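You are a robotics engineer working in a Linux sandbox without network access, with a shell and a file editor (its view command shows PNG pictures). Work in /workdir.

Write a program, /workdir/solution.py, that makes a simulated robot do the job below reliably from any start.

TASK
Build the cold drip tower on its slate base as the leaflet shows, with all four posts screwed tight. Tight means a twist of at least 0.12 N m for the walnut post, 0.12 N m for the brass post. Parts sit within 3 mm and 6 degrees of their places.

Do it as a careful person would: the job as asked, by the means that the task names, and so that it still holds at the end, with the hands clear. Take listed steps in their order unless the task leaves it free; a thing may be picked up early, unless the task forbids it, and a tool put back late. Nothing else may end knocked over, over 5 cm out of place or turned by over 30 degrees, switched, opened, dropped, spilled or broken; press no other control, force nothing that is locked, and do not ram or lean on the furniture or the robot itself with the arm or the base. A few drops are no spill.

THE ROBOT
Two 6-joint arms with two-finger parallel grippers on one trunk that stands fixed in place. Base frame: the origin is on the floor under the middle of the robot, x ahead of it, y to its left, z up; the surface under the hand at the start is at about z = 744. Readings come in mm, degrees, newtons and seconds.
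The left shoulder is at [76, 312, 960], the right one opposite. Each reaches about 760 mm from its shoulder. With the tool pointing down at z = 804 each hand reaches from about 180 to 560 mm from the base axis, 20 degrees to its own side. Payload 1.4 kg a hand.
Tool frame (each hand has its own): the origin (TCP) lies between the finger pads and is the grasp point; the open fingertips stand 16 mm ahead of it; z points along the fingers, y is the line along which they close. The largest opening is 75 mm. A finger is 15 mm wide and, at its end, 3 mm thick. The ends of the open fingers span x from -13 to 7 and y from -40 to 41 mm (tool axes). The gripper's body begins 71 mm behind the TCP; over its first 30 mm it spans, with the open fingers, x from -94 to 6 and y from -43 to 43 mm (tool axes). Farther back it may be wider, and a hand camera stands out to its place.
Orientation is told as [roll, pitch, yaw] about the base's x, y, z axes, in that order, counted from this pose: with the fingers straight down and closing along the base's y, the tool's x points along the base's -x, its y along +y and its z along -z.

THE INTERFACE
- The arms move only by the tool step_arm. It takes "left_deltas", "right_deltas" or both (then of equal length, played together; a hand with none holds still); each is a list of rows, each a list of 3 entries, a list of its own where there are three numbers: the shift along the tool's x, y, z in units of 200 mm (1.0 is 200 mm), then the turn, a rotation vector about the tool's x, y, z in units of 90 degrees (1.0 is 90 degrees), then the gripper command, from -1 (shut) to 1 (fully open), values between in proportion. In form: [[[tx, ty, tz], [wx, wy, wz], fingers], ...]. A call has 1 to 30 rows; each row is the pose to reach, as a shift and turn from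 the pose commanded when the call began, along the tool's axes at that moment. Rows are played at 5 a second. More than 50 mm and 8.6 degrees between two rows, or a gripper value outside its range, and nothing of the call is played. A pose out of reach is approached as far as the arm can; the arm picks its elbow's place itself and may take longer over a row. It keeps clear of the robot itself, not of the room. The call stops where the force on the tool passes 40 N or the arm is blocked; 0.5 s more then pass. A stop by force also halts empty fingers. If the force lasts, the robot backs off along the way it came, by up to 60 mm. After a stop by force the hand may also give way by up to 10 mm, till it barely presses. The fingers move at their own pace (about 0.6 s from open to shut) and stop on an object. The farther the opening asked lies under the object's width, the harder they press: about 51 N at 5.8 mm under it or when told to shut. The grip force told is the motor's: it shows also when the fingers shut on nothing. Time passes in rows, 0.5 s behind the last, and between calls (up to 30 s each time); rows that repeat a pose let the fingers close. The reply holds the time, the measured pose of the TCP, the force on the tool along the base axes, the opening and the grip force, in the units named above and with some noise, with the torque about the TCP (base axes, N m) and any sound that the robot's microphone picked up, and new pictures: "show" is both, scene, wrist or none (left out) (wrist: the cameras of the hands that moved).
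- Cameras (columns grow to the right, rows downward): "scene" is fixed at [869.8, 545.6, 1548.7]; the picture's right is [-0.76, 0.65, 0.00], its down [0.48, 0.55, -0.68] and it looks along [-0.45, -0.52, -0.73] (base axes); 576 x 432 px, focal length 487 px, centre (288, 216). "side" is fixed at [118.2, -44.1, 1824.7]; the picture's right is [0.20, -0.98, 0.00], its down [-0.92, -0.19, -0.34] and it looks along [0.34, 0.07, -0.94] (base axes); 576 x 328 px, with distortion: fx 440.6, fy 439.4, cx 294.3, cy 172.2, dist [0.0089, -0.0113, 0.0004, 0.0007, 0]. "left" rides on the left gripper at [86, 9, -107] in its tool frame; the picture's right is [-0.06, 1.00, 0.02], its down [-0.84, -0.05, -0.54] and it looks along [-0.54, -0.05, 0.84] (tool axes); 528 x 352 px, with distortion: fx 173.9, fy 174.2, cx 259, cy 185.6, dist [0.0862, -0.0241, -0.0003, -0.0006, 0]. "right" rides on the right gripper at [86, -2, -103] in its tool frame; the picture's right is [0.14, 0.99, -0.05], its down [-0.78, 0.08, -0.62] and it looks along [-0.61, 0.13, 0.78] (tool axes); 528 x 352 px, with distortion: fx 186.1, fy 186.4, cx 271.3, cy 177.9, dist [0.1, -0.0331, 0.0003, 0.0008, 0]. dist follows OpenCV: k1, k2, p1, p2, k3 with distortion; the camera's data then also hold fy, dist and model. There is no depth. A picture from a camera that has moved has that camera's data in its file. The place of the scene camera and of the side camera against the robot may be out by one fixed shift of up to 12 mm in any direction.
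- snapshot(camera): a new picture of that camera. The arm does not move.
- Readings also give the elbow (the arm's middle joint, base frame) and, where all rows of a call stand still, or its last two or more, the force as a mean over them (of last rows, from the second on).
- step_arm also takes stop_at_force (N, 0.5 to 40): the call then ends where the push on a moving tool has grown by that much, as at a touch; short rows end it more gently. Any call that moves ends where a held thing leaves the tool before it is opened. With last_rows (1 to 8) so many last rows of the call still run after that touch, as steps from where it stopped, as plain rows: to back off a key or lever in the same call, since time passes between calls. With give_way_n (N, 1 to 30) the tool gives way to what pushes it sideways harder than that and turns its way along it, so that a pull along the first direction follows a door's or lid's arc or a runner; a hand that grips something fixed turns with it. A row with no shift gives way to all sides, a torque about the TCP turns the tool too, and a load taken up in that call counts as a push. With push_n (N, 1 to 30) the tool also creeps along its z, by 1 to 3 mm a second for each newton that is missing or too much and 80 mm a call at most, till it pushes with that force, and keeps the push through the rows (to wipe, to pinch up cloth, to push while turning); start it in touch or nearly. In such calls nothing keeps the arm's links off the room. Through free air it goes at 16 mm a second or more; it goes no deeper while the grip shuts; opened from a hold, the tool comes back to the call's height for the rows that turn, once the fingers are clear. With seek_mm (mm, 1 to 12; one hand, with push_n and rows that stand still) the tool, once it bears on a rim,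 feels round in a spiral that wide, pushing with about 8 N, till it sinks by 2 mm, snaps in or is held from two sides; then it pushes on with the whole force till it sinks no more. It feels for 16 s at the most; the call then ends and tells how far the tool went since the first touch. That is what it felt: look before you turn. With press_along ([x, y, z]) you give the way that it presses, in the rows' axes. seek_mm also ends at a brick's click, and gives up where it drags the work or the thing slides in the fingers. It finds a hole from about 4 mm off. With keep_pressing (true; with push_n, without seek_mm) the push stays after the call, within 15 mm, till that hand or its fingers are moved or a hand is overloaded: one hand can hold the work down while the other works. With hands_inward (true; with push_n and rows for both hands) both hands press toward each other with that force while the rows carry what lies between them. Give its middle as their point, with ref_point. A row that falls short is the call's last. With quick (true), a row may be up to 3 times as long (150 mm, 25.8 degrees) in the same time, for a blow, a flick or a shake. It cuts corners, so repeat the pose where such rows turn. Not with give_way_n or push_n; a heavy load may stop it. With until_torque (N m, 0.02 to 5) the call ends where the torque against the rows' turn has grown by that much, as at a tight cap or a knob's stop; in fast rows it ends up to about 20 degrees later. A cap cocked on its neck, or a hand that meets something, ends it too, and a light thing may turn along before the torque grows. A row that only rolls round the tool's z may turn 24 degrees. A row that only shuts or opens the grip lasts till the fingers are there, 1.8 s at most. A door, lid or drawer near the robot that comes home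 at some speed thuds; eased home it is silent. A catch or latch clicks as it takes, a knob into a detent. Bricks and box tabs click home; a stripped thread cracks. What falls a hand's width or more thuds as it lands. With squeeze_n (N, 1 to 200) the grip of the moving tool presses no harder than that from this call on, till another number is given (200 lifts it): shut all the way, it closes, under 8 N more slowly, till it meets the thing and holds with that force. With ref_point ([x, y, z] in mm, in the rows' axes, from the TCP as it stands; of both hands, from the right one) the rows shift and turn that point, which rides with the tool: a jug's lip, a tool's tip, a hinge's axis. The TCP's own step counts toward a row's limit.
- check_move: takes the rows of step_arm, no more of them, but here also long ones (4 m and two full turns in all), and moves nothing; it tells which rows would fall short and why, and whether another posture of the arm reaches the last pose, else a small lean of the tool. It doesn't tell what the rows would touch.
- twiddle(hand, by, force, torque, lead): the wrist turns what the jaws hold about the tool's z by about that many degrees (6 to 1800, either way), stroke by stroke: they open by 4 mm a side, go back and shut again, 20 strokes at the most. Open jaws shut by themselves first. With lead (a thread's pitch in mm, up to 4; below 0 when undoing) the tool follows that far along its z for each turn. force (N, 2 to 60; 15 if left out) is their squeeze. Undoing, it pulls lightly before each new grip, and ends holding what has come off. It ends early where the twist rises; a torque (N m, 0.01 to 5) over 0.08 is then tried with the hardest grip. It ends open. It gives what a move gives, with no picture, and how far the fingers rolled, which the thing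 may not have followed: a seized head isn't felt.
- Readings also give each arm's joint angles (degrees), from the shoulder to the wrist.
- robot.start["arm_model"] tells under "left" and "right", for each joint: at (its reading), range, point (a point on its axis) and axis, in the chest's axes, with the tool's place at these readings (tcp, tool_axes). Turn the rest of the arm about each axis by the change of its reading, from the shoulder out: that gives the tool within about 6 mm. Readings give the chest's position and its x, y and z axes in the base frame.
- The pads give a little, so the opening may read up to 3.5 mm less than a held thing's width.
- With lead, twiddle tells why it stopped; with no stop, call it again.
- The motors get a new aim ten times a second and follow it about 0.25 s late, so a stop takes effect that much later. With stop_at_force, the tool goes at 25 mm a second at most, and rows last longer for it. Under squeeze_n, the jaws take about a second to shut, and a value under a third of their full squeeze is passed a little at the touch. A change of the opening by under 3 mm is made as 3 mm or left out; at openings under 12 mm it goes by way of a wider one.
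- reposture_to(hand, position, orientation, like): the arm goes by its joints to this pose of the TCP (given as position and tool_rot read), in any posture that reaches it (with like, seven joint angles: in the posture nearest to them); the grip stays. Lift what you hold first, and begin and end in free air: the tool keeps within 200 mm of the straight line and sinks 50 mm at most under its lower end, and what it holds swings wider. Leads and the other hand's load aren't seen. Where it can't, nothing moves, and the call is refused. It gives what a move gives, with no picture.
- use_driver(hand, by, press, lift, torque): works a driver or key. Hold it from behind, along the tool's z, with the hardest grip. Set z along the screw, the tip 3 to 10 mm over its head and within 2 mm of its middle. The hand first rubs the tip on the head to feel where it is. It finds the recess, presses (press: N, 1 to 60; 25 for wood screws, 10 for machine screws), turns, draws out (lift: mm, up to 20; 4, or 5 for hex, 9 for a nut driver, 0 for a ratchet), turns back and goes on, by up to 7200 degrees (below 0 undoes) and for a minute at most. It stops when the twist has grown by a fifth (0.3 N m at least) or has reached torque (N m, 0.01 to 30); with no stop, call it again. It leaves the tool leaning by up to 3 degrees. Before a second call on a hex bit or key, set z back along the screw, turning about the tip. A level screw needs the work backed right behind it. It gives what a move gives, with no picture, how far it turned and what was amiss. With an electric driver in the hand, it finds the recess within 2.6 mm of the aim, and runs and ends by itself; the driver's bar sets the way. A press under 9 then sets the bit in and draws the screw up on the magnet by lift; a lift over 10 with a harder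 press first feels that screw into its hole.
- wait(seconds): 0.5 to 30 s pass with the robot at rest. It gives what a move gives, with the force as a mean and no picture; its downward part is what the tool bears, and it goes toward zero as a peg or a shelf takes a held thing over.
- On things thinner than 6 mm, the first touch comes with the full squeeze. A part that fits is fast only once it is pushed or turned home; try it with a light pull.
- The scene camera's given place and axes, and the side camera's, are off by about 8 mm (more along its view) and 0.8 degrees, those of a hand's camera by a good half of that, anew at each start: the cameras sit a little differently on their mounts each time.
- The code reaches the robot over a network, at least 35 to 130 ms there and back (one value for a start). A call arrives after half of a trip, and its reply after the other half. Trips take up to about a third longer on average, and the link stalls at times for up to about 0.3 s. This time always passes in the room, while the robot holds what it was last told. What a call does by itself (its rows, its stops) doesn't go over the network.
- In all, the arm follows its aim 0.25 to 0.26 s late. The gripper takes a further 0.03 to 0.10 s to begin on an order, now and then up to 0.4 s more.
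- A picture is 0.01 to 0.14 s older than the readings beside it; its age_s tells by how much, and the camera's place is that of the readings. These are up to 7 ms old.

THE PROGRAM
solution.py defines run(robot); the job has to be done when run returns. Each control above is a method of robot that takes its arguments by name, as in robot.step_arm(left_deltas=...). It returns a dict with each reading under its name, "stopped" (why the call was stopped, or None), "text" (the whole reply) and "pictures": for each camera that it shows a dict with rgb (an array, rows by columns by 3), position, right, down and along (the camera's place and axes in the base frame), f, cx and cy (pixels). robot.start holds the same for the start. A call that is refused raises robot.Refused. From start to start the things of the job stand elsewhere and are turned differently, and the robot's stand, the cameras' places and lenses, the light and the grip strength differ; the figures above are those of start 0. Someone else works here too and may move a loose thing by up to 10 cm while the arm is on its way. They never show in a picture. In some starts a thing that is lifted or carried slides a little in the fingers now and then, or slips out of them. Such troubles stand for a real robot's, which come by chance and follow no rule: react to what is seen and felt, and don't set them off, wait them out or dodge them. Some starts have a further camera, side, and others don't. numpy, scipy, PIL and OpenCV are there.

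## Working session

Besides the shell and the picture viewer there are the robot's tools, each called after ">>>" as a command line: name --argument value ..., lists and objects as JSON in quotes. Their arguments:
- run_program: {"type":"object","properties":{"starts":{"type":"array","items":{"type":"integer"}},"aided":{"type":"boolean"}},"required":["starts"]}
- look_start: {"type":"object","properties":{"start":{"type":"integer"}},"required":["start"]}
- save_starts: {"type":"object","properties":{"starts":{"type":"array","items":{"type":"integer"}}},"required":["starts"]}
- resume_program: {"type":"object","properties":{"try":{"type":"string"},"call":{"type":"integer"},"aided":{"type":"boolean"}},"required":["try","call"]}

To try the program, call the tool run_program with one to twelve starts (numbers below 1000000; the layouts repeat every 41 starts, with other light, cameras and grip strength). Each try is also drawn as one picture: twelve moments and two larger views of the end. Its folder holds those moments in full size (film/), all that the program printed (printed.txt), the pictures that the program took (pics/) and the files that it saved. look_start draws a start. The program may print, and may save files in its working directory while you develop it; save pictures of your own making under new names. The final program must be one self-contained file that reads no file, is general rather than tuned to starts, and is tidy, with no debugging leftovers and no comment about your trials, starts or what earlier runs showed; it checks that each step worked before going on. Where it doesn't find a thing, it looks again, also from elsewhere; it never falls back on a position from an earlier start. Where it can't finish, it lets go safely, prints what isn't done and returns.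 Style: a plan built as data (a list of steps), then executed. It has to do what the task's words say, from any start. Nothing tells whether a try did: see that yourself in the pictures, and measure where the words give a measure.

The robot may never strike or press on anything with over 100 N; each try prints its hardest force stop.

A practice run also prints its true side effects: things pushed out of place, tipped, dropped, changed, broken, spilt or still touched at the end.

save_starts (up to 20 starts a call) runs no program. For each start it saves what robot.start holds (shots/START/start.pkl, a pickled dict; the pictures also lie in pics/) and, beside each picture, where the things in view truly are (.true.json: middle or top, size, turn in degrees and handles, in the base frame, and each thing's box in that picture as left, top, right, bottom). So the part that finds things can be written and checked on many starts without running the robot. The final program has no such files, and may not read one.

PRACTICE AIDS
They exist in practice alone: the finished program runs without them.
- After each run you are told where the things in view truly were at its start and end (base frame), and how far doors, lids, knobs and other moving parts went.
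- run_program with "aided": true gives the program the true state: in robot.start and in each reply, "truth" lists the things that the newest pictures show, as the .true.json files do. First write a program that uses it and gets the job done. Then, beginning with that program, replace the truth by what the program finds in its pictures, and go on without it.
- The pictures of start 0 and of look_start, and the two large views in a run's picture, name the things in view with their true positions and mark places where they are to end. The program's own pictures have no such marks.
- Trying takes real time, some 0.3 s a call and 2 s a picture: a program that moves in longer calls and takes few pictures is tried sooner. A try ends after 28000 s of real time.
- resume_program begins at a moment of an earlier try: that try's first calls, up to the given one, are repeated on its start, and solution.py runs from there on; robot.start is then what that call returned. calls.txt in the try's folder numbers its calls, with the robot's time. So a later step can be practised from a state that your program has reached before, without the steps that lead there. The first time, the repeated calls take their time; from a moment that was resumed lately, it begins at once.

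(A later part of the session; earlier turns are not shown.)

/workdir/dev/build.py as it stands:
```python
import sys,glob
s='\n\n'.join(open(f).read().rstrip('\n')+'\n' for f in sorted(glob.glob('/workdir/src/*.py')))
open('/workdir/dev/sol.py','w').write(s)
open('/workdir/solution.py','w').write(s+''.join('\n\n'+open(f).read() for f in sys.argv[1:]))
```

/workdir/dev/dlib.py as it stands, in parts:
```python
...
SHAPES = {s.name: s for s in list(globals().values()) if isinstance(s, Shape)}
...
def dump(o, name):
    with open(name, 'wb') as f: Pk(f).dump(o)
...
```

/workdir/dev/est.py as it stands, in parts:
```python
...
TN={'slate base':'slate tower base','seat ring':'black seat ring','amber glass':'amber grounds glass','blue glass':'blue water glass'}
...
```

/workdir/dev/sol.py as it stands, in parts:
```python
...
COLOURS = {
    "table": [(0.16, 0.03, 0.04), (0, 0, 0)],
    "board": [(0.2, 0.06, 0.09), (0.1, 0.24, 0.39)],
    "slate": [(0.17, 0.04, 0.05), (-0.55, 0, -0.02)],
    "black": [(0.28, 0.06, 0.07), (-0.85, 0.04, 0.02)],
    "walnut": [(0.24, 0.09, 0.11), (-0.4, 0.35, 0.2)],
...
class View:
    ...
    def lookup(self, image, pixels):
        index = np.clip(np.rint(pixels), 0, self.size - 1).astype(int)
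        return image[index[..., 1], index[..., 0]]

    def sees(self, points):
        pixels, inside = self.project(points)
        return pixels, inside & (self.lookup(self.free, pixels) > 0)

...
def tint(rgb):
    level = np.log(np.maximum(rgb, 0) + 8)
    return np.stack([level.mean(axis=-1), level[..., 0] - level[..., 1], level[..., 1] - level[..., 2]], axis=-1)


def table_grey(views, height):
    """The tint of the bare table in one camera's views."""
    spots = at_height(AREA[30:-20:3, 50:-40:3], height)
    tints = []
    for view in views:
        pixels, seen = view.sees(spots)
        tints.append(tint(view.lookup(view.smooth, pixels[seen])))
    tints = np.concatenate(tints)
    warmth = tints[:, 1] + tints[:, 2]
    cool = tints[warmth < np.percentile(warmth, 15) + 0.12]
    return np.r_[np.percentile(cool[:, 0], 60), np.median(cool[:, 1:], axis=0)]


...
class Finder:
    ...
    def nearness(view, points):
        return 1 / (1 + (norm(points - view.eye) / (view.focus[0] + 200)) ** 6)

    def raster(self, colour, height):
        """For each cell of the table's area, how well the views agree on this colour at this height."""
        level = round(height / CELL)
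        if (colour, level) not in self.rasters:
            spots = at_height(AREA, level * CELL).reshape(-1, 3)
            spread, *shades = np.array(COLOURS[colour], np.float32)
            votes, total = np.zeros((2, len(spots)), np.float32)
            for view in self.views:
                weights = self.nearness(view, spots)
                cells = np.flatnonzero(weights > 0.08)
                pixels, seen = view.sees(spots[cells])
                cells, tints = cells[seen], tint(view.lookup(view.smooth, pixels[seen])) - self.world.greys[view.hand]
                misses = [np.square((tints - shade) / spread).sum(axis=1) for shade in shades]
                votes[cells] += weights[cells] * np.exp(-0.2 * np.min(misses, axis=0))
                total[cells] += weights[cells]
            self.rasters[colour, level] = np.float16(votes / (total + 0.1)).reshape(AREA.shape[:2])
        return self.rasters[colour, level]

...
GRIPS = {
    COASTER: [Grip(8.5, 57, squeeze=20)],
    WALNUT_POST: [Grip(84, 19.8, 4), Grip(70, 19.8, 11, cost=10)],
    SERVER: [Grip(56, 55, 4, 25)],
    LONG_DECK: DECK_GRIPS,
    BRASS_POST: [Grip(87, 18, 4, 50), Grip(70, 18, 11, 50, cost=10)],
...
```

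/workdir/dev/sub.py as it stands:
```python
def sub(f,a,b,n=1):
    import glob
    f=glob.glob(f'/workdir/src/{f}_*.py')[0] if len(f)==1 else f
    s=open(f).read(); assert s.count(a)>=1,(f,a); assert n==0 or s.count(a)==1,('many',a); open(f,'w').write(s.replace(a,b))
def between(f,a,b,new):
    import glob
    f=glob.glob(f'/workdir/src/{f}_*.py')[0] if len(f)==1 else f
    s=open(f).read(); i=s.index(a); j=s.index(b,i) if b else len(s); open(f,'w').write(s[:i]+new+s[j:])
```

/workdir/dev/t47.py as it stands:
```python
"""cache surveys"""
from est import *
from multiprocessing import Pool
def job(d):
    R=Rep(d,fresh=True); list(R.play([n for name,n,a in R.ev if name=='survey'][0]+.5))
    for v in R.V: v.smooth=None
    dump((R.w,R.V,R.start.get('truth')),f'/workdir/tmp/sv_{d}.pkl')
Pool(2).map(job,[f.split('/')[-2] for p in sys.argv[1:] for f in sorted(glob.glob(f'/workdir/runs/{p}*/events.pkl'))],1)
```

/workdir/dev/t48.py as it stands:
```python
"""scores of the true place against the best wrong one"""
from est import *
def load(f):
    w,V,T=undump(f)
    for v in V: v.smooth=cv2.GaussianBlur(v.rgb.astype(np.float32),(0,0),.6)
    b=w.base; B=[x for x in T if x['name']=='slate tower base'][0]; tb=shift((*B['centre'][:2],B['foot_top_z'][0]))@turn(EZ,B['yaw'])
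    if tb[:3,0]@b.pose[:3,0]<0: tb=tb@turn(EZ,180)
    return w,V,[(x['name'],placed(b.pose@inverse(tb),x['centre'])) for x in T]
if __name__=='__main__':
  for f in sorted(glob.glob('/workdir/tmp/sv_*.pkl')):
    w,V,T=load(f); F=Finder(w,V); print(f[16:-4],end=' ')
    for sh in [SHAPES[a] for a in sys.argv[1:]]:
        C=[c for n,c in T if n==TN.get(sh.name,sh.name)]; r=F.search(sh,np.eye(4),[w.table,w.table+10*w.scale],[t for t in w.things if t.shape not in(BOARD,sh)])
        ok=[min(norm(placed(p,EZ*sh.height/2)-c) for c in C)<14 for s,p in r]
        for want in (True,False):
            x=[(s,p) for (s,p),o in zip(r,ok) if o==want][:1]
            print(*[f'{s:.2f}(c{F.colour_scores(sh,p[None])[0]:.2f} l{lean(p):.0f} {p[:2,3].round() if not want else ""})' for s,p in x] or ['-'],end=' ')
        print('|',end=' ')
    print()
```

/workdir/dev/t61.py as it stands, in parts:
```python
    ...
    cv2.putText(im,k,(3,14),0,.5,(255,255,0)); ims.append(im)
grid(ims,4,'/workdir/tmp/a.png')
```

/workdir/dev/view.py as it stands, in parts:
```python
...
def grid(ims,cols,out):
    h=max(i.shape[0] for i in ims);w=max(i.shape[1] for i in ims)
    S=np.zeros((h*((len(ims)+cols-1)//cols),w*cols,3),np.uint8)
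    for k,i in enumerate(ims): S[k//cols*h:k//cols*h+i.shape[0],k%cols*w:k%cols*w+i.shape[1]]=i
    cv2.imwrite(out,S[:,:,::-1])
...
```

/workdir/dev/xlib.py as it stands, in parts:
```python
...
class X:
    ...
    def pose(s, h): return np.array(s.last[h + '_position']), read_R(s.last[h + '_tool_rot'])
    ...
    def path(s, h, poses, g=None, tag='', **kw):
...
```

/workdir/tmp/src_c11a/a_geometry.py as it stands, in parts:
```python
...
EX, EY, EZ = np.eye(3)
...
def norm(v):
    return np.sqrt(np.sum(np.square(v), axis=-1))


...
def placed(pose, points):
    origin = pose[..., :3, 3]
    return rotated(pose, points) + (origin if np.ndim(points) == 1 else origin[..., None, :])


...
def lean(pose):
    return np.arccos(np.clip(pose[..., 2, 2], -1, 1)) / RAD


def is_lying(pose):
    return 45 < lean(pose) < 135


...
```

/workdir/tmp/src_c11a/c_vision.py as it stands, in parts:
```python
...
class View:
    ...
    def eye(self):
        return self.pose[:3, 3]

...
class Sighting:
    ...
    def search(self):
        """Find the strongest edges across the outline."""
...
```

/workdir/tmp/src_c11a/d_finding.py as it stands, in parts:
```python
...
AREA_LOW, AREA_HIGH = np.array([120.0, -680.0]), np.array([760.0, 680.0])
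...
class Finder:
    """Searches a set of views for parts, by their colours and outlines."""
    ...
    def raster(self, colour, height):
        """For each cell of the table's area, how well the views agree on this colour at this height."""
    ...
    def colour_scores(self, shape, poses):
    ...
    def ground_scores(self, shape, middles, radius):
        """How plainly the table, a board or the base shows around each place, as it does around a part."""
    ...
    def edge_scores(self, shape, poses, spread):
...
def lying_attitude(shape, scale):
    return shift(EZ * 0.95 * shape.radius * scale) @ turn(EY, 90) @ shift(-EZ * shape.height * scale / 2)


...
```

```bash
cd /workdir; cat src/f_planning.py
```

```text
# ---------------------------------------------------------------- planning

TRAVEL_GAP = 18.0
BODY_GAP = 6.0
ARM_GAP = 24.0
LIFT = 45.0
BACK = 56.0
APPROACH = 16.0
STROKE_STEP = 8
PICK_SPARE, RELEASE_SPARE = 16.0, 8.0
TILTS = np.r_[-126:-36:12, -36:90:6, 90:140:12]


@dataclass(frozen=True)
class Grip:
    """Where the pads hold a part, its width there, the pads' point along the tool, and the squeeze."""
    height: float
    width: float
    bite: float = 10.0
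    squeeze: float = 30.0
    ahead: float = 0.0
    aside: float = 0.0
    cost: float = 0.0

    def opening(self, scale, spare):
        return min(FULL_OPENING, self.width * scale + spare)

    def holds(self, scale, tilts):
        """The tool's pose in the part's frame, for each tilt."""
        return tool_pose(np.array([self.ahead, self.aside, self.height]) * scale, 0, tilts) @ shift(-EZ * self.bite)


DECK_GRIPS = ([Grip(9.5, 58, squeeze=50, ahead=x, cost=abs(x) / 2) for x in (0, -22, 22)]
              + [Grip(8.5, 10.5, squeeze=50, aside=y, cost=8) for y in (-24, 24)])
GRIPS = {
    COASTER: [Grip(8.5, 57, squeeze=20)],
    WALNUT_POST: [Grip(84, 19.8, 4), Grip(70, 19.8, 11, cost=10)],
    SERVER: [Grip(56, 55, 4, 25)],
    LONG_DECK: DECK_GRIPS,
    BRASS_POST: [Grip(87, 18, 4, 50), Grip(70, 18, 11, 50, cost=10)],
    RING: [Grip(15.5, 47.8, squeeze=20)] + [Grip(15.5, 10, squeeze=20, ahead=-1.5, aside=y, cost=3) for y in (-19, 19)],
    AMBER_GLASS: [Grip(54, 54, 4, 25), Grip(60, 54, 8, 25, cost=3)],
    FILTER: [Grip(38, 13.6, squeeze=50), Grip(35.5, 13.6, 13, 50, cost=10)],
    SPREADER: [Grip(12.5, 55.8, squeeze=20)],
    SHORT_DECK: DECK_GRIPS,
    BLUE_GLASS: [Grip(60, 54, 4, 25)],
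    NOZZLE: [Grip(74.5, 14.8), Grip(72, 14.8, 13, cost=10)],
    COVER: [Grip(22, 14)],
    FINIAL: [Grip(16, 18.3), Grip(14, 18.3, 13, cost=10)],
}


@dataclass
class Grasp:
    """One hand's way to take a part: the tool's way out in the part's frame, and the seat that it leads to."""
    thing: Thing
    hand: str
    grip: Grip
    way: np.ndarray
    seat: Seat
    merit: float


def way_out(tools, pose, seat):
    """The poses by which each tool lifts a part; out of a deep seat it leans back, which saves reach."""
    if not seat:
        return raised(tools[..., None, :, :], np.linspace(0, LIFT, 3))
    way = raised(tools[..., None, :, :], np.linspace(0, seat.entry + APPROACH - seat.drop, 3))
    if seat.clear > seat.entry:
        foot = shift(pose[:3, 3])
        leaning = foot @ turn(tools[..., None, :3, 1], np.array([-8, -16, -28])) @ inverse(foot) @ tools[..., None, :, :]
        rises = np.linspace(seat.entry, seat.clear, 4)[1:] + APPROACH - seat.drop
        way = np.concatenate([way, raised(leaning, rises)], axis=-3)
    return way


class Planner:
    """Finds grasps, viewpoints and ways that keep the arms clear of everything."""

    def __init__(self, world, arms):
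        self.world, self.arms = world, arms
        self.random = np.random.default_rng(1)
        self.whim = 0.0

    def tool_balls(self, hand, opening=None, cargo=()):
        """Spheres over the hand and what it carries, given as (shape, pose in the tool) or as held now."""
        world = self.world
        if opening is None:
            opening = self.arms.postures[hand].opening
            cargo = [(t.shape, t.pose) for t in world.things if t.holder == hand]
        return np.concatenate([hand_balls(opening, world.mounts[hand])]
                              + [moved_balls(pose, shape.balls() * world.scale) for shape, pose in cargo])

    def balls_at(self, hand, joints, tool_balls=None):
        tool_balls = self.tool_balls(hand) if tool_balls is None else tool_balls
        return arm_balls(link_frames(self.world.stands[hand], joints), tool_balls)

    def gaps(self, balls, ignore=(), other_arm=None, berth=ARM_GAP, grazing=False):
        """The least distance to any obstacle for each set of spheres; grazing fingers may touch the table."""
        world = self.world
        centres, radii = balls[..., :3].reshape(-1, 3), balls[..., 3].ravel()
        floor = centres[:, 2] - world.table
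        gaps = world.clutter.query(centres, distance_upper_bound=100)[0] - 12
        for thing in world.things:
            if not thing.holder and thing not in ignore:
                pose, shape = world.pose_of(thing), thing.shape
                reach = world.scale * (shape.radius + shape.height * np.sin(lean(pose) * RAD)) + 2 * TRAVEL_GAP
                near = np.flatnonzero(np.abs(centres[:, 1] - pose[1, 3]) < reach + radii)
                near = near[np.abs(centres[near, 0] - pose[0, 3]) < reach + radii[near]]
                distance = shape.distance(placed(inverse(pose), centres[near]) / world.scale) * world.scale
                nearest = floor if shape is BOARD else gaps
                nearest[near] = np.minimum(nearest[near], distance)
        if other_arm is not None:
            for group in (other_arm[other_arm[:, 3] < 15], other_arm[other_arm[:, 3] >= 15]):
                distance, index = cKDTree(group[:, :3]).query(centres, 3, distance_upper_bound=150)
                gaps = np.minimum(gaps, (distance - np.r_[group[:, 3], 0][index]).min(axis=1) - berth)
        floor = np.where(grazing & (floor > radii * 1.5 - 3), np.inf, floor)
        return (np.minimum(gaps, floor) - radii).reshape(balls.shape[:-1]).min(axis=-1)

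    def clearance(self, hand, joints, tool_balls, **options):
        """The same for the arm at true joint angles; the robot's body counts both truly and as the joints read."""
        gaps = self.gaps(self.balls_at(hand, joints, tool_balls), **options)
        for angles in (joints, joints - self.arms.offsets(hand)):
            balls = arm_balls(link_frames(STANDS[hand], angles), tool_balls[:HAND_BALL_COUNT])[..., 3:, :]
            to_body, near = np.full(balls.shape[:-1], np.inf), balls[..., 0] < 250
            to_body[near] = depth_outside(ROBOT_SOLIDS, balls[near, :3]).min(axis=-1) - balls[near, 3]
            gaps = np.minimum(gaps, to_body.min(axis=-1) - BODY_GAP)
        return gaps

    def route(self, hand, goal):
        """Corners of a free way from where the arm is to these true joint angles, or None."""
        stand, start, tool_balls = self.world.stands[hand], self.arms.joints(hand), self.tool_balls(hand)
        other = self.balls_at(OTHER[hand], self.arms.joints(OTHER[hand]))

        def gaps(joints):
            return self.clearance(hand, joints, tool_balls, other_arm=other)

        ends = np.array([start, goal])
        places, end_gaps = forward(stand, ends)[:, :3, 3], gaps(ends)

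        def free(a, b, margin):
            way = np.linspace(a, b, int(np.max(np.abs(b - a) / (1.5, 2, 2, 4, 5, 8))) + 3)
            away = norm(forward(stand, way)[:, None, :3, 3] - places)
            needed = np.minimum(margin, np.min(end_gaps - 2 + np.maximum(away - 40, 0) / 8, axis=1))
            return all(np.all(gaps(way[k::3]) > needed[k::3]) for k in range(3))

        if free(start, goal, TRAVEL_GAP):
            return [goal]
        poses = forward(stand, start + self.random.random((400, 1)).round(1) * (goal - start))
        detours = self.random.normal(size=(400, 6)) * (50, 50, 50, 12, 12, 12) + (-20, 0, 90, 0, -12, 0)
        vias = backward(stand, twisted(poses, detours * self.random.uniform(0.3, 2.5, (400, 1))))
        vias = vias[self.room(hand, vias) > 3]
        vias = vias[np.argsort(norm(vias - start) + norm(vias - goal))]
        vias = vias[gaps(vias) > TRAVEL_GAP + 5]
        vias = vias[::len(vias) // 60 + 1]
        for margin in (TRAVEL_GAP, TRAVEL_GAP / 2):
            firsts, lasts = [], []
            for via in vias:
                first, last = free(start, via, margin), free(via, goal, margin)
                if first and last:
                    return [via, goal]
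                firsts, lasts = firsts + [via] * first, lasts + [via] * last
            for first, last in sorted(product(firsts, lasts), key=lambda pair: norm(pair[0] - pair[1]))[:60]:
                if free(first, last, margin):
                    return [first, last, goal]
        return None

    def room(self, hand, joints):
        """How far the joints are from their ends, both truly and as they read."""
        return np.minimum(joint_room(joints), joint_room(joints - self.arms.offsets(hand)))

    def stances(self, hand, thing, seat, holds, opening):
        """For each hold, the merit and the tool's way out of the best stance at a seat, or where the thing is."""
        world, shape, balls = self.world, thing.shape, self.tool_balls(hand, opening)
        pose = raised(world.goal(seat), seat.drop) if seat else world.pose_of(thing)
        tools = pose @ turn(EZ, np.arange(0, 360, 10 if shape.round else 180)) @ holds[:, None]
        ways = way_out(tools, pose, seat or thing.seat)
        joints = backward(world.stands[hand], np.concatenate([ways, backed(tools[:, :, None], (BACK / 2, BACK))], axis=2))
        room = self.room(hand, joints).min(axis=-1)
        body = moved_balls(holds, balls[2 * len(FINGER_BALLS):]) / world.scale
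        apart = np.all(shape.distance(body[..., :3]) > body[..., 3] + 2, axis=1)
        tilts, rolls = heading(-tools[..., 2, [2, 0]]), np.abs(tools[..., 2, 1])
        fit = (room > 2) & (np.abs(tilts) < 96) & (rolls < 0.5) & apart[:, None] & (pose[1, 3] * SIDE[hand] > -260)
        merits = np.full(room.shape, -np.inf)
        if fit.any():
            gaps = self.clearance(hand, joints[fit], balls, ignore=[thing], grazing=True).min(axis=-1)
            wrist = np.abs(joints[fit][:, 0, 4:]).sum(axis=-1)
            merits[fit] = np.where(gaps > 0.5, -40 / np.clip(gaps, 0.5, 15) - 40 / room[fit] - wrist / 80, -np.inf)
        merits += self.whim * self.random.normal(size=merits.shape) - ((tilts - 15) / 31) ** 2 - 20 * rolls ** 2
        return merits.max(axis=1), ways[np.arange(len(holds)), merits.argmax(axis=1)]

    def all_stances(self, thing, place, spare):
        """The same for each hand and grip, and each tilt."""
        scale = self.world.scale
        return map(np.array, zip(*[self.stances(hand, thing, place, grip.holds(scale, TILTS), grip.opening(scale, spare))
                                   for hand, grip in product(SIDE, GRIPS[thing.shape])]))

    def way_in(self, thing, seat):
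        """The tool's poses that bring a held thing down to a seat, or None."""
        opening = self.arms.postures[thing.holder].opening + RELEASE_SPARE / 2
        merits, ways = self.stances(thing.holder, thing, seat, inverse(thing.pose)[None], opening)
        return ways[0, ::-1] if np.isfinite(merits[0]) else None

    def resting_places(self, thing, lying=False, drop=0.0):
        """Some free seats for a part on the table, the boards and the base, or in its holder."""
        world, shape = self.world, thing.shape
        seats = [Seat([t], np.eye(4), HOLDER.height * world.scale) for t in world.things
                 if t.shape is HOLDER and shape is NOZZLE and not lying]
        attitude = lying_attitude(shape, world.scale) if lying else np.eye(4)
        slabs = [t for t in world.things if t.shape in (BASE, BOARD) and not lying]
        for support, height in [(world.base, 0)] + [(t, 2 * t.shape.box[2] * world.scale) for t in slabs]:
            spots = at_height(self.random.uniform((230, -520), (560, 520), (1500, 2)), support.pose[2, 3] + height)
            poses = shift(spots) @ turn(EZ, self.random.uniform(-90, 90, len(spots))) @ attitude
            balls = moved_balls(poses, shape.balls() * world.scale)
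            if height:
                extent = np.abs(placed(inverse(support.pose), balls[..., :3])[..., :2])
                free = (extent < support.shape.box[:2] * world.scale - 6).all(axis=(1, 2))
            else:
                free = (on_map(world.bare, balls) > 12).all(axis=1)
            for peg in world.pegs:
                free &= (norm(balls[..., :2] - peg).min(axis=1) > 12) & (norm(spots[:, :2] - peg) > shape.radius)
            poses, balls = poses[free], balls[free]
            balls[..., 2] += 12
            poses = poses[self.gaps(balls, [thing]) > 9][:24]
            poses = poses[np.argsort(np.abs(poses[:, 1, 3]) * self.random.random(len(poses)))[:12 if lying else 5]]
            seats += [Seat([support], inverse(support.pose) @ pose, drop=drop) for pose in poses]
        return seats

    def grasp(self, thing, seat, spare_seats):
        """The best way to take a part to its seat, or else to a resting place from where that is easier."""
        pose, kinds = self.world.pose_of(thing), list(product(SIDE, GRIPS[thing.shape]))
        costs = np.array([[grip.cost] for _, grip in kinds])
        picks, ways = self.all_stances(thing, None, PICK_SPARE)
        places, _ = self.all_stances(thing, seat, RELEASE_SPARE)
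        merits, target = picks + places - costs, seat
        if merits.max() < picks.max() + places.max() - 20:
            rests = spare_seats + self.resting_places(thing) + (self.resting_places(thing, True) if is_lying(pose) else [])
            for rest in rests:
                there, _ = self.all_stances(thing, rest, PICK_SPARE)
                detour = picks + there - costs + np.max(there + places - costs) - 8 - rest.entry / 4
                if detour.max() > merits.max():
                    merits, target = detour, rest
        best = np.unravel_index(merits.argmax(), merits.shape)
        return Grasp(thing, *kinds[best[0]], inverse(pose) @ ways[best], target, merits[best])

    def sweep(self, post, opening):
        """The hand and its poses about the post's foot, in clockwise order, of the best stroke for screwing."""
        tilts, best = np.arange(-12, 67, 6), (-np.inf,)
        holds = turn(EZ, np.arange(200, -201, -STROKE_STEP)) @ GRIPS[post.shape][0].holds(self.world.scale, tilts)[:, None]
        tools = backed((shift(self.world.pose_of(post)[:3, 3]) @ holds)[:, :, None], (0, BACK))
        for hand in SIDE:
            joints = backward(self.world.stands[hand], tools)
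            gaps = self.clearance(hand, joints, self.tool_balls(hand, opening), ignore=[post])
            fit = (self.room(hand, joints) > (5, 2)).all(axis=-1) & (gaps > 7).all(axis=-1)
            for k, row in enumerate(fit):
                ends = np.flatnonzero(np.diff(np.r_[0, row, 0])).reshape(-1, 2)
                for first, last in ends[ends[:, 1] - ends[:, 0] > 5]:
                    best = max(best, (np.log(last - first) - abs(tilts[k]) / 40, hand, k, first, last))
        if len(best) == 1:
            raise Failed(f"no hand can turn the {post.shape.name}")
        _, hand, k, first, last = best
        return hand, holds[k, first:last]

    def widest_opening(self, thing):
        """How far the hand that holds a thing may open where it is."""
        hand = thing.holder
        openings = np.minimum(self.arms.postures[hand].opening + np.array([PICK_SPARE, 12, RELEASE_SPARE]), FULL_OPENING)
        gaps = [self.clearance(hand, self.arms.joints(hand), self.tool_balls(hand, opening), ignore=[thing], grazing=True)
                for opening in openings]
        return openings[np.argmax(np.array(gaps) > min(3, gaps[-1] - 1))]

    def viewpoint(self, hand, target, other_arm, eyes, steepness, lowest):
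        """True joint angles from which the hand's camera sees the target, and not as the given eyes do."""
        world, view, count = self.world, self.arms.views[hand], 12000
        azimuth, elevation, distance, pan, dip = self.random.uniform(
            (0, -5, 135, -45, -5), (360, 85, 380, 45, 50), (count, 5)).T
        ways = (turn(EZ, azimuth) @ turn(EY, elevation))[:, :3, 0]
        tools = tool_pose(target - ways * distance[:, None], azimuth + pan, 90 - elevation - dip)
        tools = tools @ shift(-world.mounts[hand][:3, 3])
        joints = backward(world.stands[hand], tools)
        surroundings = target + np.r_[28 * np.eye(3), -28 * np.eye(3), list(product((-60, 60), (-60, 60), (-40, -130)))]
        surroundings[6:, 2] = np.maximum(surroundings[6:, 2], world.table)
        seen = view.sees(placed(view.pose @ inverse(tools @ world.mounts[hand]), surroundings))[1]
        merits = -distance / 50 - np.abs(elevation - steepness) / 20 - norm(joints - self.arms.joints(hand)) / 150
        merits += seen.sum(axis=1) / 3 - norm(joints[:, 3:]) / 70
        merits += 6 * np.min([norm(np.cross(ways, unit(target - eye))) for eye in eyes], axis=0, initial=1)
        fit = (self.room(hand, joints) > 3) & seen[:, :6].all(axis=1) & (tools[:, 2, 3] > world.table + lowest)
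        order = np.argsort(-merits)
        without_cargo = other_arm[other_arm[:, 3] >= FINGER_BALLS[:, 3].min()]
        for first in range(0, fit.sum(), 300):
            best = order[fit[order]][first:first + 300]
            sights = target - ways[best, None] * np.linspace(36, distance[best], 40, axis=1)[..., None]
            good = self.gaps(at_height(sights, 0), other_arm=without_cargo, berth=5) > 1
            good &= depth_outside(ROBOT_SOLIDS, sights).min(axis=(1, 2)) > 16
            good &= self.clearance(hand, joints[best], self.tool_balls(hand), other_arm=other_arm) > TRAVEL_GAP + 6
            if good.any():
                return joints[best[good][0]]
        return None
```

```bash
cd /workdir; for d in runs/024_*; do echo == $d; grep -E "FAIL|CRASH|STOP|END|SEEK|SETD|GAUGE" $d/say.txt | cut -c1-200 | uniq -f2 | head -24; done; sed -n '/^JOINT_LOW/,/^def forward/p' src/a_geometry.py | head -50; grep -n "STANDS =" -A3 src/a_geometry.py
```

```text
== runs/024_start168
[88 122s] FAILED no hand can take the cork coaster to its place in carry_out>bring>take
[136 194s] STOPPED no hand can take the cork coaster to its place
[138 201s] END real 439 cpu 72
== runs/024_start171
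[576 807s] GAUGE [-0.84 -0.14  9.6 ] [ 0.66 -0.56 21.59] [('l', np.float64(0.55), 58), ('l', np.float64(0.59), 24), ('l', np.float64(0.52), 65), ('r', np.float64(0.59), 63), ('r', np.float64(0.59), 28
[616 871s] SEEK ['long deck'] [ 246.32 -409.23  762.41] -> []
[686 944s] SEEK ['long deck'] None -> [('long_deck', array([ 246., -411.,  747.]), 3)]
[726 1015s] SEEK ['long deck'] [ 246.43 -410.27  759.07] -> []
[793 1094s] SEEK ['long deck'] None -> [('long_deck', array([246., 146., 760.]), 0)]
[793 1094s] FAILED the long deck was not found in carry_out>bring>choose
[1334 1772s] FAILED the left arm was stopped: stopped in row 8 (left hand): the held thing left the tool; the commanded pose is now the measured one in carry_out>bring>lift>glide>follow>move
[1358 1801s] SEEK ['seat ring'] [320.53 261.88 798.68] -> [('seat_ring', array([319., 261., 758.]), 0)]
[1696 2284s] FAILED the fingers did not get round the seat ring in carry_out>bring>take
[1731 2343s] SEEK ['seat ring'] [212.57 289.14 767.4 ] -> []
[1792 2406s] SEEK ['seat ring'] None -> [('seat_ring', array([212., 276., 758.]), 0)]
[2144 2923s] END real 4502 cpu 266
== runs/024_start173
[87 116s] FAILED no hand can take the cork coaster to its place in carry_out>bring>take
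[126 157s] STOPPED no hand can take the cork coaster to its place
[130 166s] END real 414 cpu 72
== runs/024_start177
[589 873s] GAUGE [-0.36  0.19  8.76] [-0.58 -0.99 19.27] [('l', np.float64(0.72), 80), ('l', np.float64(0.76), 31), ('l', np.float64(0.67), 36), ('r', np.float64(0.7), 65), ('r', np.float64(0.62), 60)
[1095 1554s] FAILED the seat ring is not seen where it should be in carry_out>bring>take>expect
[1113 1581s] SEEK ['seat ring'] [336.45 304.39 760.38] -> [('seat_ring', array([363., 266., 753.]), 0)]
[1357 1938s] FAILED the drip spreader does not sit in its place in carry_out>bring
[1866 2698s] END real 4292 cpu 243
== runs/024_start189
[728 997s] GAUGE [0.71 1.59 8.84] [-0.77 -0.33 19.48] [('l', np.float64(0.74), 32), ('l', np.float64(0.61), 16), ('l', np.float64(0.59), 32), ('r', np.float64(0.74), 74), ('r', np.float64(0.68), 58), 
[728 997s] FAILED the glass server does not sit in its place in carry_out>bring
[757 1052s] GAUGE [-0.57  0.92  9.1 ] [-0.11 -0.09 19.55] [('l', np.float64(0.65), 37), ('l', np.float64(0.66), 32), ('l', np.float64(0.67), 18), ('r', np.float64(0.83), 80), ('r', np.float64(0.52), 2
[1506 1990s] FAILED the seat ring is not seen where it should be in carry_out>bring>put>enter>look>expect
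[1528 2028s] SEEK ['slate base'] [525.56 -54.19 742.37] -> []
[1832 2465s] SEEK ['drip nozzle'] [ 556.31 -308.02  791.85] -> [('drip_nozzle', array([ 540., -371.,  752.]), 0)]
[2187 3017s] END real 5062 cpu 261
== runs/024_start191
[510 778s] FAILED the right arm was stopped: stopped in row 17 (right hand): the held thing left the tool; the commanded pose is now the measured one in carry_out>screw>follow>move
[666 990s] GAUGE [0.03 0.4  9.75] [ 0.17  0.51 20.95] [('l', np.float64(0.86), 81), ('l', np.float64(0.74), 31), ('l', np.float64(0.67), 25), ('r', np.float64(0.56), 60), ('r', np.float64(0.48), 61), 
[1022 1491s] SEEK ['brass post'] [242.69 208.36 754.68] -> []
[1083 1562s] SEEK ['brass post'] None -> [('brass_post', array([517., 291., 757.]), 0)]
[1371 1964s] FAILED the left arm was stopped: stopped in row 9 (left hand): the held thing left the tool; the commanded pose is now the measured one in carry_out>bring>lift>glide>follow>move
[1395 1992s] SEEK ['seat ring'] [360.8  340.02 803.8 ] -> [('seat_ring', array([365., 335., 756.]), 0)]
[2040 2945s] END real 4634 cpu 244
== runs/024_start193
[584 856s] GAUGE [0.12 1.22 9.57] [-0.33  0.56 19.95] [('l', np.float64(0.53), 66), ('l', np.float64(0.59), 62), ('l', np.float64(0.56), 68), ('r', np.float64(0.7), 37), ('r', np.float64(0.57), 27), (
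[920 1301s] ENDS brass_post [np.float64(0.91), np.float64(0.91)] FLIPPED
[946 1353s] FAILED the fingers did not close on the brass post in carry_out>bring>take
[987 1416s] SEEK ['brass post', 'drip nozzle'] [ 284.97 -386.79  754.91] -> []
[1051 1492s] SEEK ['brass post'] None -> [('brass_post', array([508., 280., 754.]), 0)]
[1364 1942s] SEEK ['seat ring'] [ 405.21 -183.18  786.35] -> []
[1743 2523s] SEEK ['seat ring'] [376.55 -25.97 764.21] -> []
[1798 2588s] SEEK ['seat ring'] None -> [('seat_ring', array([442., 366., 754.]), 0)]
[1943 2811s] SEEK ['walnut cover', 'drip nozzle'] [ 310.72 -405.55  792.86] -> [('walnut_cover', array([ 410., -398.,  757.]), 2)]
[1995 2873s] SEEK ['drip nozzle'] None -> [('drip_nozzle', array([ 317., -425.,  775.]), 106)]
[2017 2926s] ENDS drip_nozzle [np.float64(0.15), np.float64(0.18)] same
[2043 2989s] FAILED the fingers did not get round the drip nozzle in carry_out>bring>take
[2076 3055s] ENDS drip_nozzle [np.float64(0.27), np.float64(0.19)] same
[2098 3108s] FAILED the fingers did not get round the drip nozzle in carry_out>bring>take
[2115 3146s] ENDS drip_nozzle [np.float64(0.31), np.float64(0.15)] same
[2137 3200s] FAILED the fingers did not get round the drip nozzle in carry_out>bring>take
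[2154 3238s] ENDS drip_nozzle [np.float64(0.25), np.float64(0.29)] same
[2292 3452s] FAILED the right arm was stopped: stopped in row 9 (right hand): the held thing left the tool; the commanded pose is now the measured one in carry_out>bring>lift>glide>follow>move
[2318 3484s] SEEK ['walnut cover'] [ 414.22 -399.21  805.81] -> [('walnut_cover', array([ 413., -395.,  755.]), 0)]
[2459 3696s] FAILED no free way was found for the left arm in carry_out>bring>put>arrive>go>go
[2506 3778s] END real 5606 cpu 444
== runs/024_start196
[117 158s] FAILED the cork coaster is not seen where it should be in carry_out>bring>put>enter>look>expect
[121 162s] SETDOWN
[697 1016s] GAUGE [-0.41 -1.86  8.95] [-0.35 -0.14 19.34] [('l', np.float64(0.76), 79), ('l', np.float64(0.63), 26), ('l', np.float64(0.52), 59), ('r', np.float64(0.54), 39), ('r', np.float64(0.58), 5
[697 1016s] FAILED the glass server does not sit in its place in carry_out>bring
[807 1168s] FAILED the glass server did not go into its place in carry_out>bring>put>enter
[811 1173s] SETDOWN
[945 1352s] FAILED the glass server did not go into its place in carry_out>bring>put>enter
[1024 1450s] SETDOWN
[1158 1625s] FAILED the glass server did not go into its place in carry_out>bring>put>enter
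[1269 1772s] GAUGE [ 0.67 -2.81  8.58] [-0.96 -0.82 19.95] [('l', np.float64(0.67), 75), ('l', np.float64(0.55), 58), ('l', np.float64(0.55), 60), ('r', np.float64(0.45), 59), ('r', np.float64(0.62), 
[1269 1772s] FAILED the glass server does not sit in its place in carry_out>bring
[1380 1932s] GAUGE [0.36 0.49 8.96] [-0.3   0.88 19.55] [('l', np.float64(0.77), 77), ('l', np.float64(0.73), 58), ('l', np.float64(0.71), 36), ('r', np.float64(0.57), 34), ('r', np.float64(0.51), 61)
[1403 1967s] FAILED the left arm was stopped: stopped in row 8 (left hand): the held thing left the tool; the commanded pose is now the measured one in carry_out>bring>lift>glide>follow>move
[1427 1996s] SEEK ['long deck'] [212.35 279.28 790.66] -> []
[1502 2087s] SEEK ['long deck'] None -> [('long_deck', array([217., 277., 748.]), 0)]
[1880 2609s] FAILED the brass post did not go into its place in carry_out>bring>put>enter
[2740 3865s] END real 6379 cpu 360
== runs/024_start200
[679 911s] GAUGE [-0.65  0.33  8.75] [-0.29  0.24 18.04] [('l', np.float64(0.78), 81), ('l', np.float64(0.68), 38), ('l', np.float64(0.7), 33), ('r', np.float64(0.68), 39), ('r', np.float64(0.55), 57)
[1459 1924s] FAILED the drip spreader does not sit in its place in carry_out>bring
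[1956 2638s] END real 4272 cpu 261
== runs/024_start204
[107 144s] FAILED the slate base is not seen where it should be in carry_out>bring>put>arrive>expect
[127 173s] SEEK ['slate base'] [453.43  39.64 745.76] -> []
[435 598s] SEEK ['brass post'] [ 563.79 -161.44  813.22] -> [('brass_post', array([ 554., -252.,  755.]), 0)]
[695 998s] GAUGE [-2.02  1.95  9.69] [ 0.11 -0.2  21.28] [('l', np.float64(0.8), 79), ('l', np.float64(0.77), 27), ('l', np.float64(0.75), 25), ('r', np.float64(0.56), 28), ('r', np.float64(0.64), 57)
[695 998s] FAILED the glass server does not sit in its place in carry_out>bring
[782 1129s] GAUGE [-0.39  0.24  9.66] [ 0.25 -0.79 21.22] [('l', np.float64(0.94), 81), ('l', np.float64(0.67), 23), ('l', np.float64(0.69), 59), ('r', np.float64(0.72), 29), ('r', np.float64(0.61), 5
[874 1256s] FAILED the brass post is not seen where it should be in carry_out>bring>put>look>expect
[1789 2532s] FAILED the left arm was stopped: stopped in row 11 (left hand): the held thing left the tool; the commanded pose is now the measured one in carry_out>bring>lift>glide>follow>move
[1813 2564s] SEEK ['blue glass'] [483.37 340.3  844.32] -> [('blue_glass', array([479., 340., 756.]), 0)]
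[2139 3106s] FAILED the left arm was stopped: stopped in row 8 (left hand): the held thing left the tool; the commanded pose is now the measured one in carry_out>bring>lift>glide>follow>move
[2183 3169s] SEEK ['brass finial'] [ 476.22 -158.23  797.86] -> [('brass_finial', array([ 475., -157.,  756.]), 0)]
[2244 3264s] END real 4959 cpu 291
JOINT_LOW = np.array([-140, -88, -74, -88, -88, -118])
JOINT_HIGH = np.array([140, 118, 85, 88, 88, 118])
FULL_OPENING = 75.0
LINK_MASSES = [(1, 1.3, (0, 0, 132)), (2, 1.0, (122, 0, 45)), (3, 0.45, (60, 0, 45)),
               (4, 0.4, (20, 0, 0)), (5, 0.7, (75, 0, -5))]


def link_frames(stand, joints):
    """Frames of the six links and of the tool."""
    frames = [stand]
    for k in range(6):
        frames.append(frames[-1] @ shift(LINKS[k]) @ turn(JOINT_AXES[k], joints[..., k]))
    return np.stack(frames[1:] + [frames[-1] @ FLANGE], axis=-3)


def forward(stand, joints):
126:STANDS = {hand: shift((60, 300 * side, 960)) for hand, side in SIDE.items()}
127-JOINT_AXES = np.array([EZ, EY, EY, EY, EZ, EX])
128-LINKS = np.array([(0, 0, 0), (20, 0, 0), (0, 0, 264), (245, 0, 60), (74, 0, 0), (0, 0, 0)])
129-FLANGE = shift((166.25, 0, -44)) @ turn(EY, 90)
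```

```bash
cd /workdir; python3 dev/build.py; cd dev; time python3 t47.py 024_; cat > t63.py <<'E'
"""t63.py start shape... : candidates with score parts"""
from t48 import *
w,V,T=load(glob.glob(f'/workdir/tmp/sv_*start{sys.argv[1]}.pkl')[0]); F=Finder(w,V); w.clutter=None
exec(os.environ.get('X',''))
for sh in [SHAPES[a] for a in sys.argv[2:]]:
    print(sh.name,'true',[c.round()[:2] for n,c in T if n==TN.get(sh.name,sh.name)],'found',[(t.pose[:2,3].round(),round(lean(t.pose))) for t in w.things if t.shape is sh])
    for att in [np.eye(4)]+[lying_attitude(sh,w.scale)]*int(sh.slender):
        last=[]
        for s,p in F.search(sh,att,[w.table,w.table+10*w.scale],[w.base]):
            if all(norm(p[:2,3]-q)>8 for q in last) and len(last)<4:
                last.append(p[:2,3]); m=placed(p[None],EZ*sh.height/2)
                print(f'  {s:.2f} e{F.edge_scores(sh,p[None],0)[0]:.2f} c{F.colour_scores(sh,p[None])[0]:.2f} g{F.ground_scores(sh,m,sh.height/2 if is_lying(att) else sh.radius)[0]:.2f} l{lean(p):.0f}',p[:2,3].round())
E
python3 t63.py 171 "long deck"; python3 t63.py 191 "brass post"; python3 t63.py 193 "brass post" "seat ring"
```

```text
long deck true [array([245., 145.])] found [(array([ 245., -409.]), 1)]
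  0.32 e0.47 c0.46 g1.00 l1 [342. 121.]
  0.26 e0.34 c0.60 g1.00 l3 [279.  77.]
  0.25 e0.35 c0.51 g1.00 l1 [ 245. -408.]
  0.24 e0.38 c0.54 g0.76 l3 [345. 132.]
brass post true [] found [(array([478., 132.]), 0), (array([250., 272.]), 90)]
  0.44 e0.63 c0.49 g1.00 l0 [478. 133.]
  0.26 e0.38 c0.48 g1.00 l0 [447. 205.]
  0.22 e0.29 c0.56 g1.00 l0 [ 256. -460.]
  0.19 e0.26 c0.49 g1.00 l0 [ 203. -522.]
  0.34 e0.45 c0.58 g1.00 l90 [249. 262.]
  0.34 e0.44 c0.59 g1.00 l89 [252. 277.]
  0.33 e0.44 c0.58 g1.00 l90 [247. 242.]
  0.29 e0.39 c0.57 g1.00 l90 [ 301. -197.]
brass post true [] found [(array([501., 176.]), 0), (array([ 294., -443.]), 88)]
  0.50 e0.67 c0.56 g1.00 l0 [501. 176.]
  0.27 e0.56 c0.63 g0.38 l0 [508. 279.]
  0.22 e0.34 c0.44 g1.00 l0 [474. 270.]
  0.15 e0.21 c0.53 g1.00 l0 [ 314. -402.]
  0.31 e0.42 c0.56 g1.00 l91 [ 295. -440.]
  0.31 e0.42 c0.56 g1.00 l93 [ 280. -336.]
  0.31 e0.41 c0.56 g1.00 l93 [ 284. -368.]
  0.30 e0.41 c0.56 g1.00 l88 [ 268. -262.]
seat ring true [array([312., 391.]), array([446., 364.])] found [(array([309., 385.]), 17), (array([378., -26.]), 4)]
  0.49 e0.69 c0.77 g0.66 l0 [442. 363.]
  0.48 e0.59 c0.69 g1.00 l20 [309. 386.]
  0.29 e0.34 c0.75 g1.00 l0 [383. -24.]
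  0.17 e0.22 c0.62 g1.00 l4 [394.  70.]
real	4m27.437s
user	8m40.272s
sys	0m1.114s
```

```bash
cd /workdir/dev; cat > t60.py <<'E'
from t48 import *
ims=[]
for k in sys.argv[1:]:
    w,V,T=load(glob.glob(f'/workdir/tmp/sv_*start{k}.pkl')[0]); F=Finder(w,V)
    im=np.uint8(255*np.dstack([F.raster('brass',w.table+40),F.raster('board',w.table+10),F.raster('table',w.table)]).astype(float)); im[w.top<0]//=3; im[...,0][w.foreign]|=96
    im=cv2.resize(im,None,fx=2,fy=2); px=lambda p:tuple(np.rint((p[:2]-AREA_LOW)[::-1]/2).astype(int).tolist())
    for t in w.things:
        if t.shape.round: cv2.circle(im,px(placed(t.pose,EZ*t.shape.height/2)),int(t.shape.radius/2),(255,255,255)); cv2.line(im,px(t.pose[:3,3]),px(placed(t.pose,EZ*t.shape.height)),(255,255,255)); cv2.putText(im,''.join(x[:2] for x in t.shape.name.split()),px(t.pose[:3,3]),0,.35,(255,255,255))
    for n,c in T: cv2.circle(im,px(c),1,(255,0,255),-1)
    cv2.putText(im,k,(3,14),0,.5,(255,255,0)); ims.append(im)
    sc=cv2.imread(glob.glob(f'/workdir/runs/*start{k}/pics/000_scene.png')[-1])[:,:,::-1]; ims.append(cv2.resize(sc[90:330,30:540],(680,320)))
grid(ims,2,'/workdir/tmp/a.png')
E
python3 t60.py 171 191 193
```

```text
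(no output)
```

View /workdir/tmp/a.png

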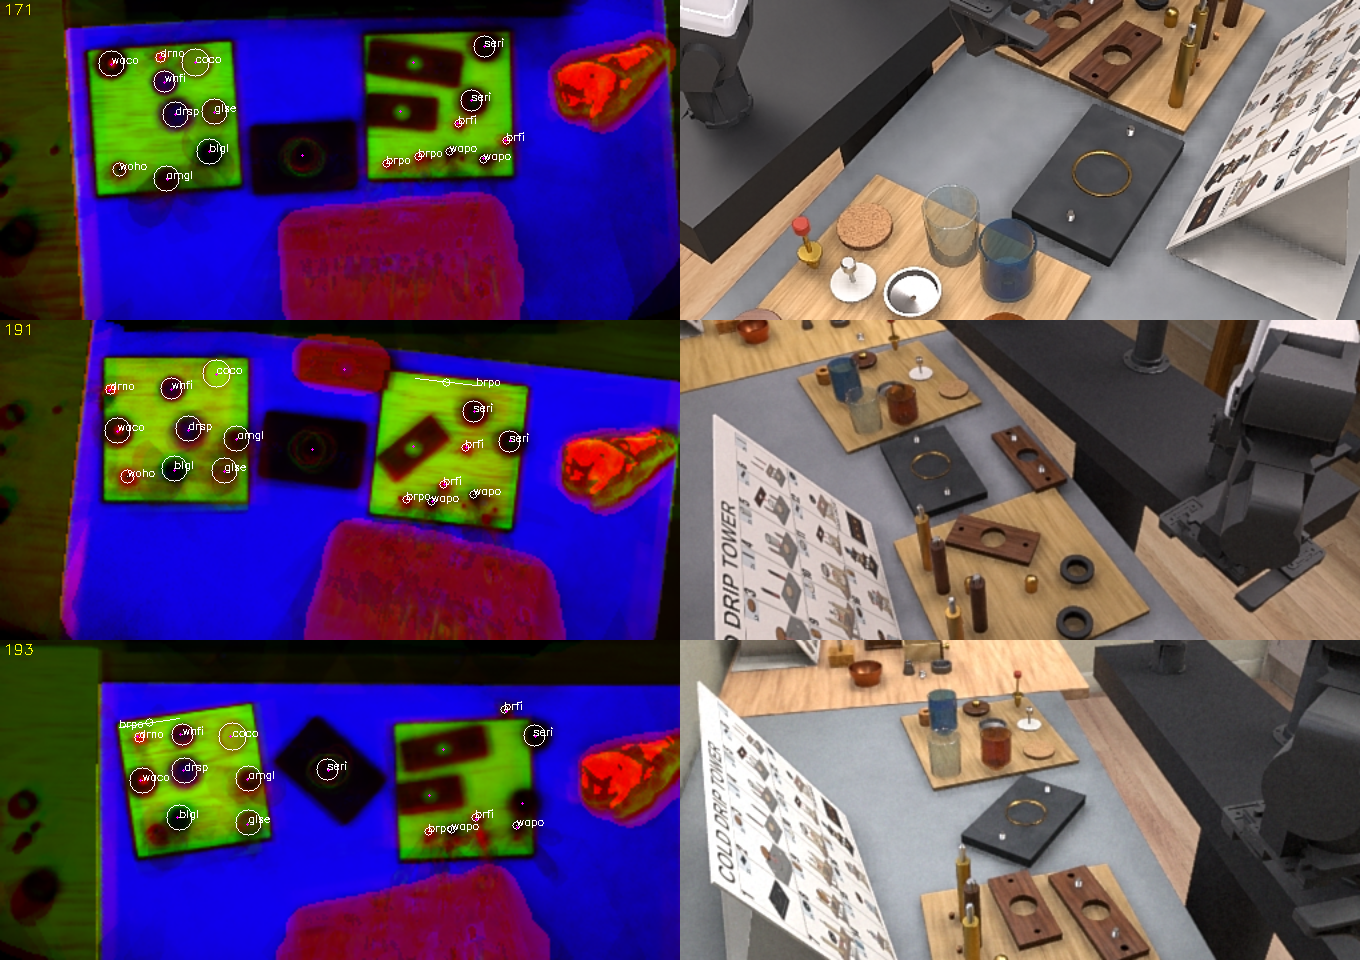

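```bash
cd /workdir; cp dev/sol.py tmp/sol_old.py; python3 - <<'E'
import sys; sys.path.insert(0,'/workdir/dev')
from sub import *
sub('d','''def table_grey(''','''def likeness(tints, colour):
    """How well tints match a colour; those of the ground count less, unless the colour is itself like them."""
    spread, *shades = np.array(COLOURS[colour], np.float32)
    match = np.exp(-0.2 * np.min([np.square((tints - shade) / spread).sum(axis=1) for shade in shades], axis=0))
    if colour in ("table", "board", "cork", "glass"):
        return match
    return match - 0.8 * np.clip(np.maximum(likeness(tints, "table"), likeness(tints, "board")) - match / 2, 0, match)


def table_grey(''')
sub('d','''            spread, *shades = np.array(COLOURS[colour], np.float32)
            votes, total''','''            votes, total''')
sub('d','''                misses = [np.square((tints - shade) / spread).sum(axis=1) for shade in shades]
                votes[cells] += weights[cells] * np.exp(-0.2 * np.min(misses, axis=0))
''','''                votes[cells] += weights[cells] * likeness(tints, colour)
''')
E
python3 dev/build.py; cd dev; cat > t64.py <<'E'
"""colour rasters at true parts and on the ground, old and new"""
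from t48 import *
import sol,re,collections
from multiprocessing import Pool
new=sol.likeness
def old(t,c):
    spread,*shades=np.array(COLOURS[c],np.float32); return np.exp(-0.2*np.min([np.square((t-s)/spread).sum(axis=1) for s in shades],axis=0))
def job(f):
    w,V,T=load(f); out={}
    def tints(P):
        X=[];W=[]
        for v in V:
            p,s=v.sees(P); X.append(tint(v.lookup(v.smooth,p[s]))-w.greys[v.hand]); W.append(Finder.nearness(v,P[s]))
        X,W=np.concatenate(X),np.concatenate(W); return X[W>.08],W[W>.08]
    for t in w.things:
        if t.shape in GRIPS and 'post' not in t.shape.name and min([norm(placed(t.pose,EZ*t.shape.height/2)-c) for n,c in T if n==TN.get(t.shape.name,t.shape.name)],default=0)>14 or is_lying(t.pose): continue
        for c,spots in t.shape.paint: out.setdefault((t.shape.name,c),[]).append(tints(placed(t.pose,spots*w.scale)))
    return out
if __name__=='__main__':
    R=Pool(2).map(job,sorted(glob.glob('/workdir/tmp/sv_*.pkl')),1); pickle.dump(R,open('/workdir/tmp/tints.pkl','wb'))
E
python3 t64.py; cat > t65.py <<'E'
from t64 import *
R=pickle.load(open('/workdir/tmp/tints.pkl','rb'))
exec(os.environ.get('X',''))
sc=lambda f,k,c:np.array([np.average(f(X,c),weights=W) for r in R for X,W in r.get(k,[])])
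for k in R[0]:
    print(f'{k[0][:12]:12} {k[1][:8]:8}',*[f'| {np.percentile(sc(f,k,k[1]),(0,10,50))} b{np.percentile(sc(f,("board","board"),k[1]),(50,100))} t{np.median(sc(f,("board","table"),k[1])):.2f}' for f in (old,new)])
B=np.array([np.median(X,0) for r in R for X,W in r['board','board'][:1]]); print(B.mean(0),B.std(0),B.min(0),B.max(0))
E
python3 t65.py
```

```text
slate base   slate    | [0.76 0.81 0.88] b[0.   0.02] t0.19 | [0.76 0.8  0.88] b[0.   0.02] t0.07
board        board    | [0.34 0.51 0.64] b[0.64 0.83] t0.01 | [0.34 0.51 0.64] b[0.64 0.83] t0.01
board        table    | [0.51 0.6  0.74] b[0.   0.01] t0.74 | [0.51 0.6  0.74] b[0.   0.01] t0.74
blue glass   blue     | [0.39 0.46 0.59] b[0.   0.03] t0.14 | [0.39 0.45 0.59] b[0.   0.03] t0.04
long deck    walnut   | [0.52 0.55 0.65] b[0.18 0.41] t0.03 | [0.52 0.55 0.65] b[0.07 0.27] t0.02
amber glass  amber    | [0.35 0.45 0.55] b[0.2  0.35] t0.06 | [0.34 0.42 0.55] b[0.1  0.23] t0.03
brass post   brass    | [0.42 0.51 0.74] b[0.44 0.61] t0.08 | [0.42 0.51 0.74] b[0.15 0.44] t0.03
walnut post  turned w | [0.44 0.54 0.76] b[0.22 0.41] t0.04 | [0.44 0.54 0.76] b[0.1  0.29] t0.03
white filter white    | [0.36 0.6  0.82] b[0.   0.06] t0.15 | [0.36 0.59 0.82] b[0.   0.06] t0.03
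drip nozzle  red      | [0.33 0.54 0.82] b[0.03 0.06] t0.03 | [0.33 0.54 0.82] b[0.01 0.04] t0.01
drip nozzle  brass    | [0.55 0.63 0.83] b[0.44 0.61] t0.08 | [0.54 0.63 0.83] b[0.15 0.44] t0.03
short deck   walnut   | [0.53 0.59 0.67] b[0.18 0.41] t0.03 | [0.53 0.59 0.67] b[0.07 0.27] t0.02
walnut cover walnut   | [0.25 0.52 0.66] b[0.18 0.41] t0.03 | [0.23 0.52 0.65] b[0.07 0.27] t0.02
walnut cover brass    | [0.32 0.48 0.71] b[0.44 0.61] t0.08 | [0.32 0.47 0.66] b[0.15 0.44] t0.03
drip spreade steel    | [0.51 0.6  0.75] b[0.   0.07] t0.63 | [0.51 0.58 0.74] b[0.   0.07] t0.29
wooden holde beech    | [0.41 0.44 0.58] b[0.33 0.48] t0.03 | [0.3  0.38 0.5 ] b[0.12 0.27] t0.02
seat ring    black    | [0.69 0.79 0.88] b[0.01 0.06] t0.19 | [0.69 0.79 0.88] b[0.01 0.06] t0.06
cork coaster cork     | [0.57 0.7  0.8 ] b[0.41 0.71] t0.00 | [0.57 0.7  0.8 ] b[0.41 0.71] t0.00
brass finial brass    | [0.5  0.59 0.73] b[0.44 0.61] t0.08 | [0.38 0.52 0.7 ] b[0.15 0.44] t0.03
glass server glass    | [0.52 0.61 0.8 ] b[0.36 0.53] t0.66 | [0.52 0.61 0.8 ] b[0.36 0.53] t0.66
[0.1  0.23 0.39] [0.1  0.02 0.05] [-0.11  0.18  0.28] [0.26 0.28 0.5 ]
```

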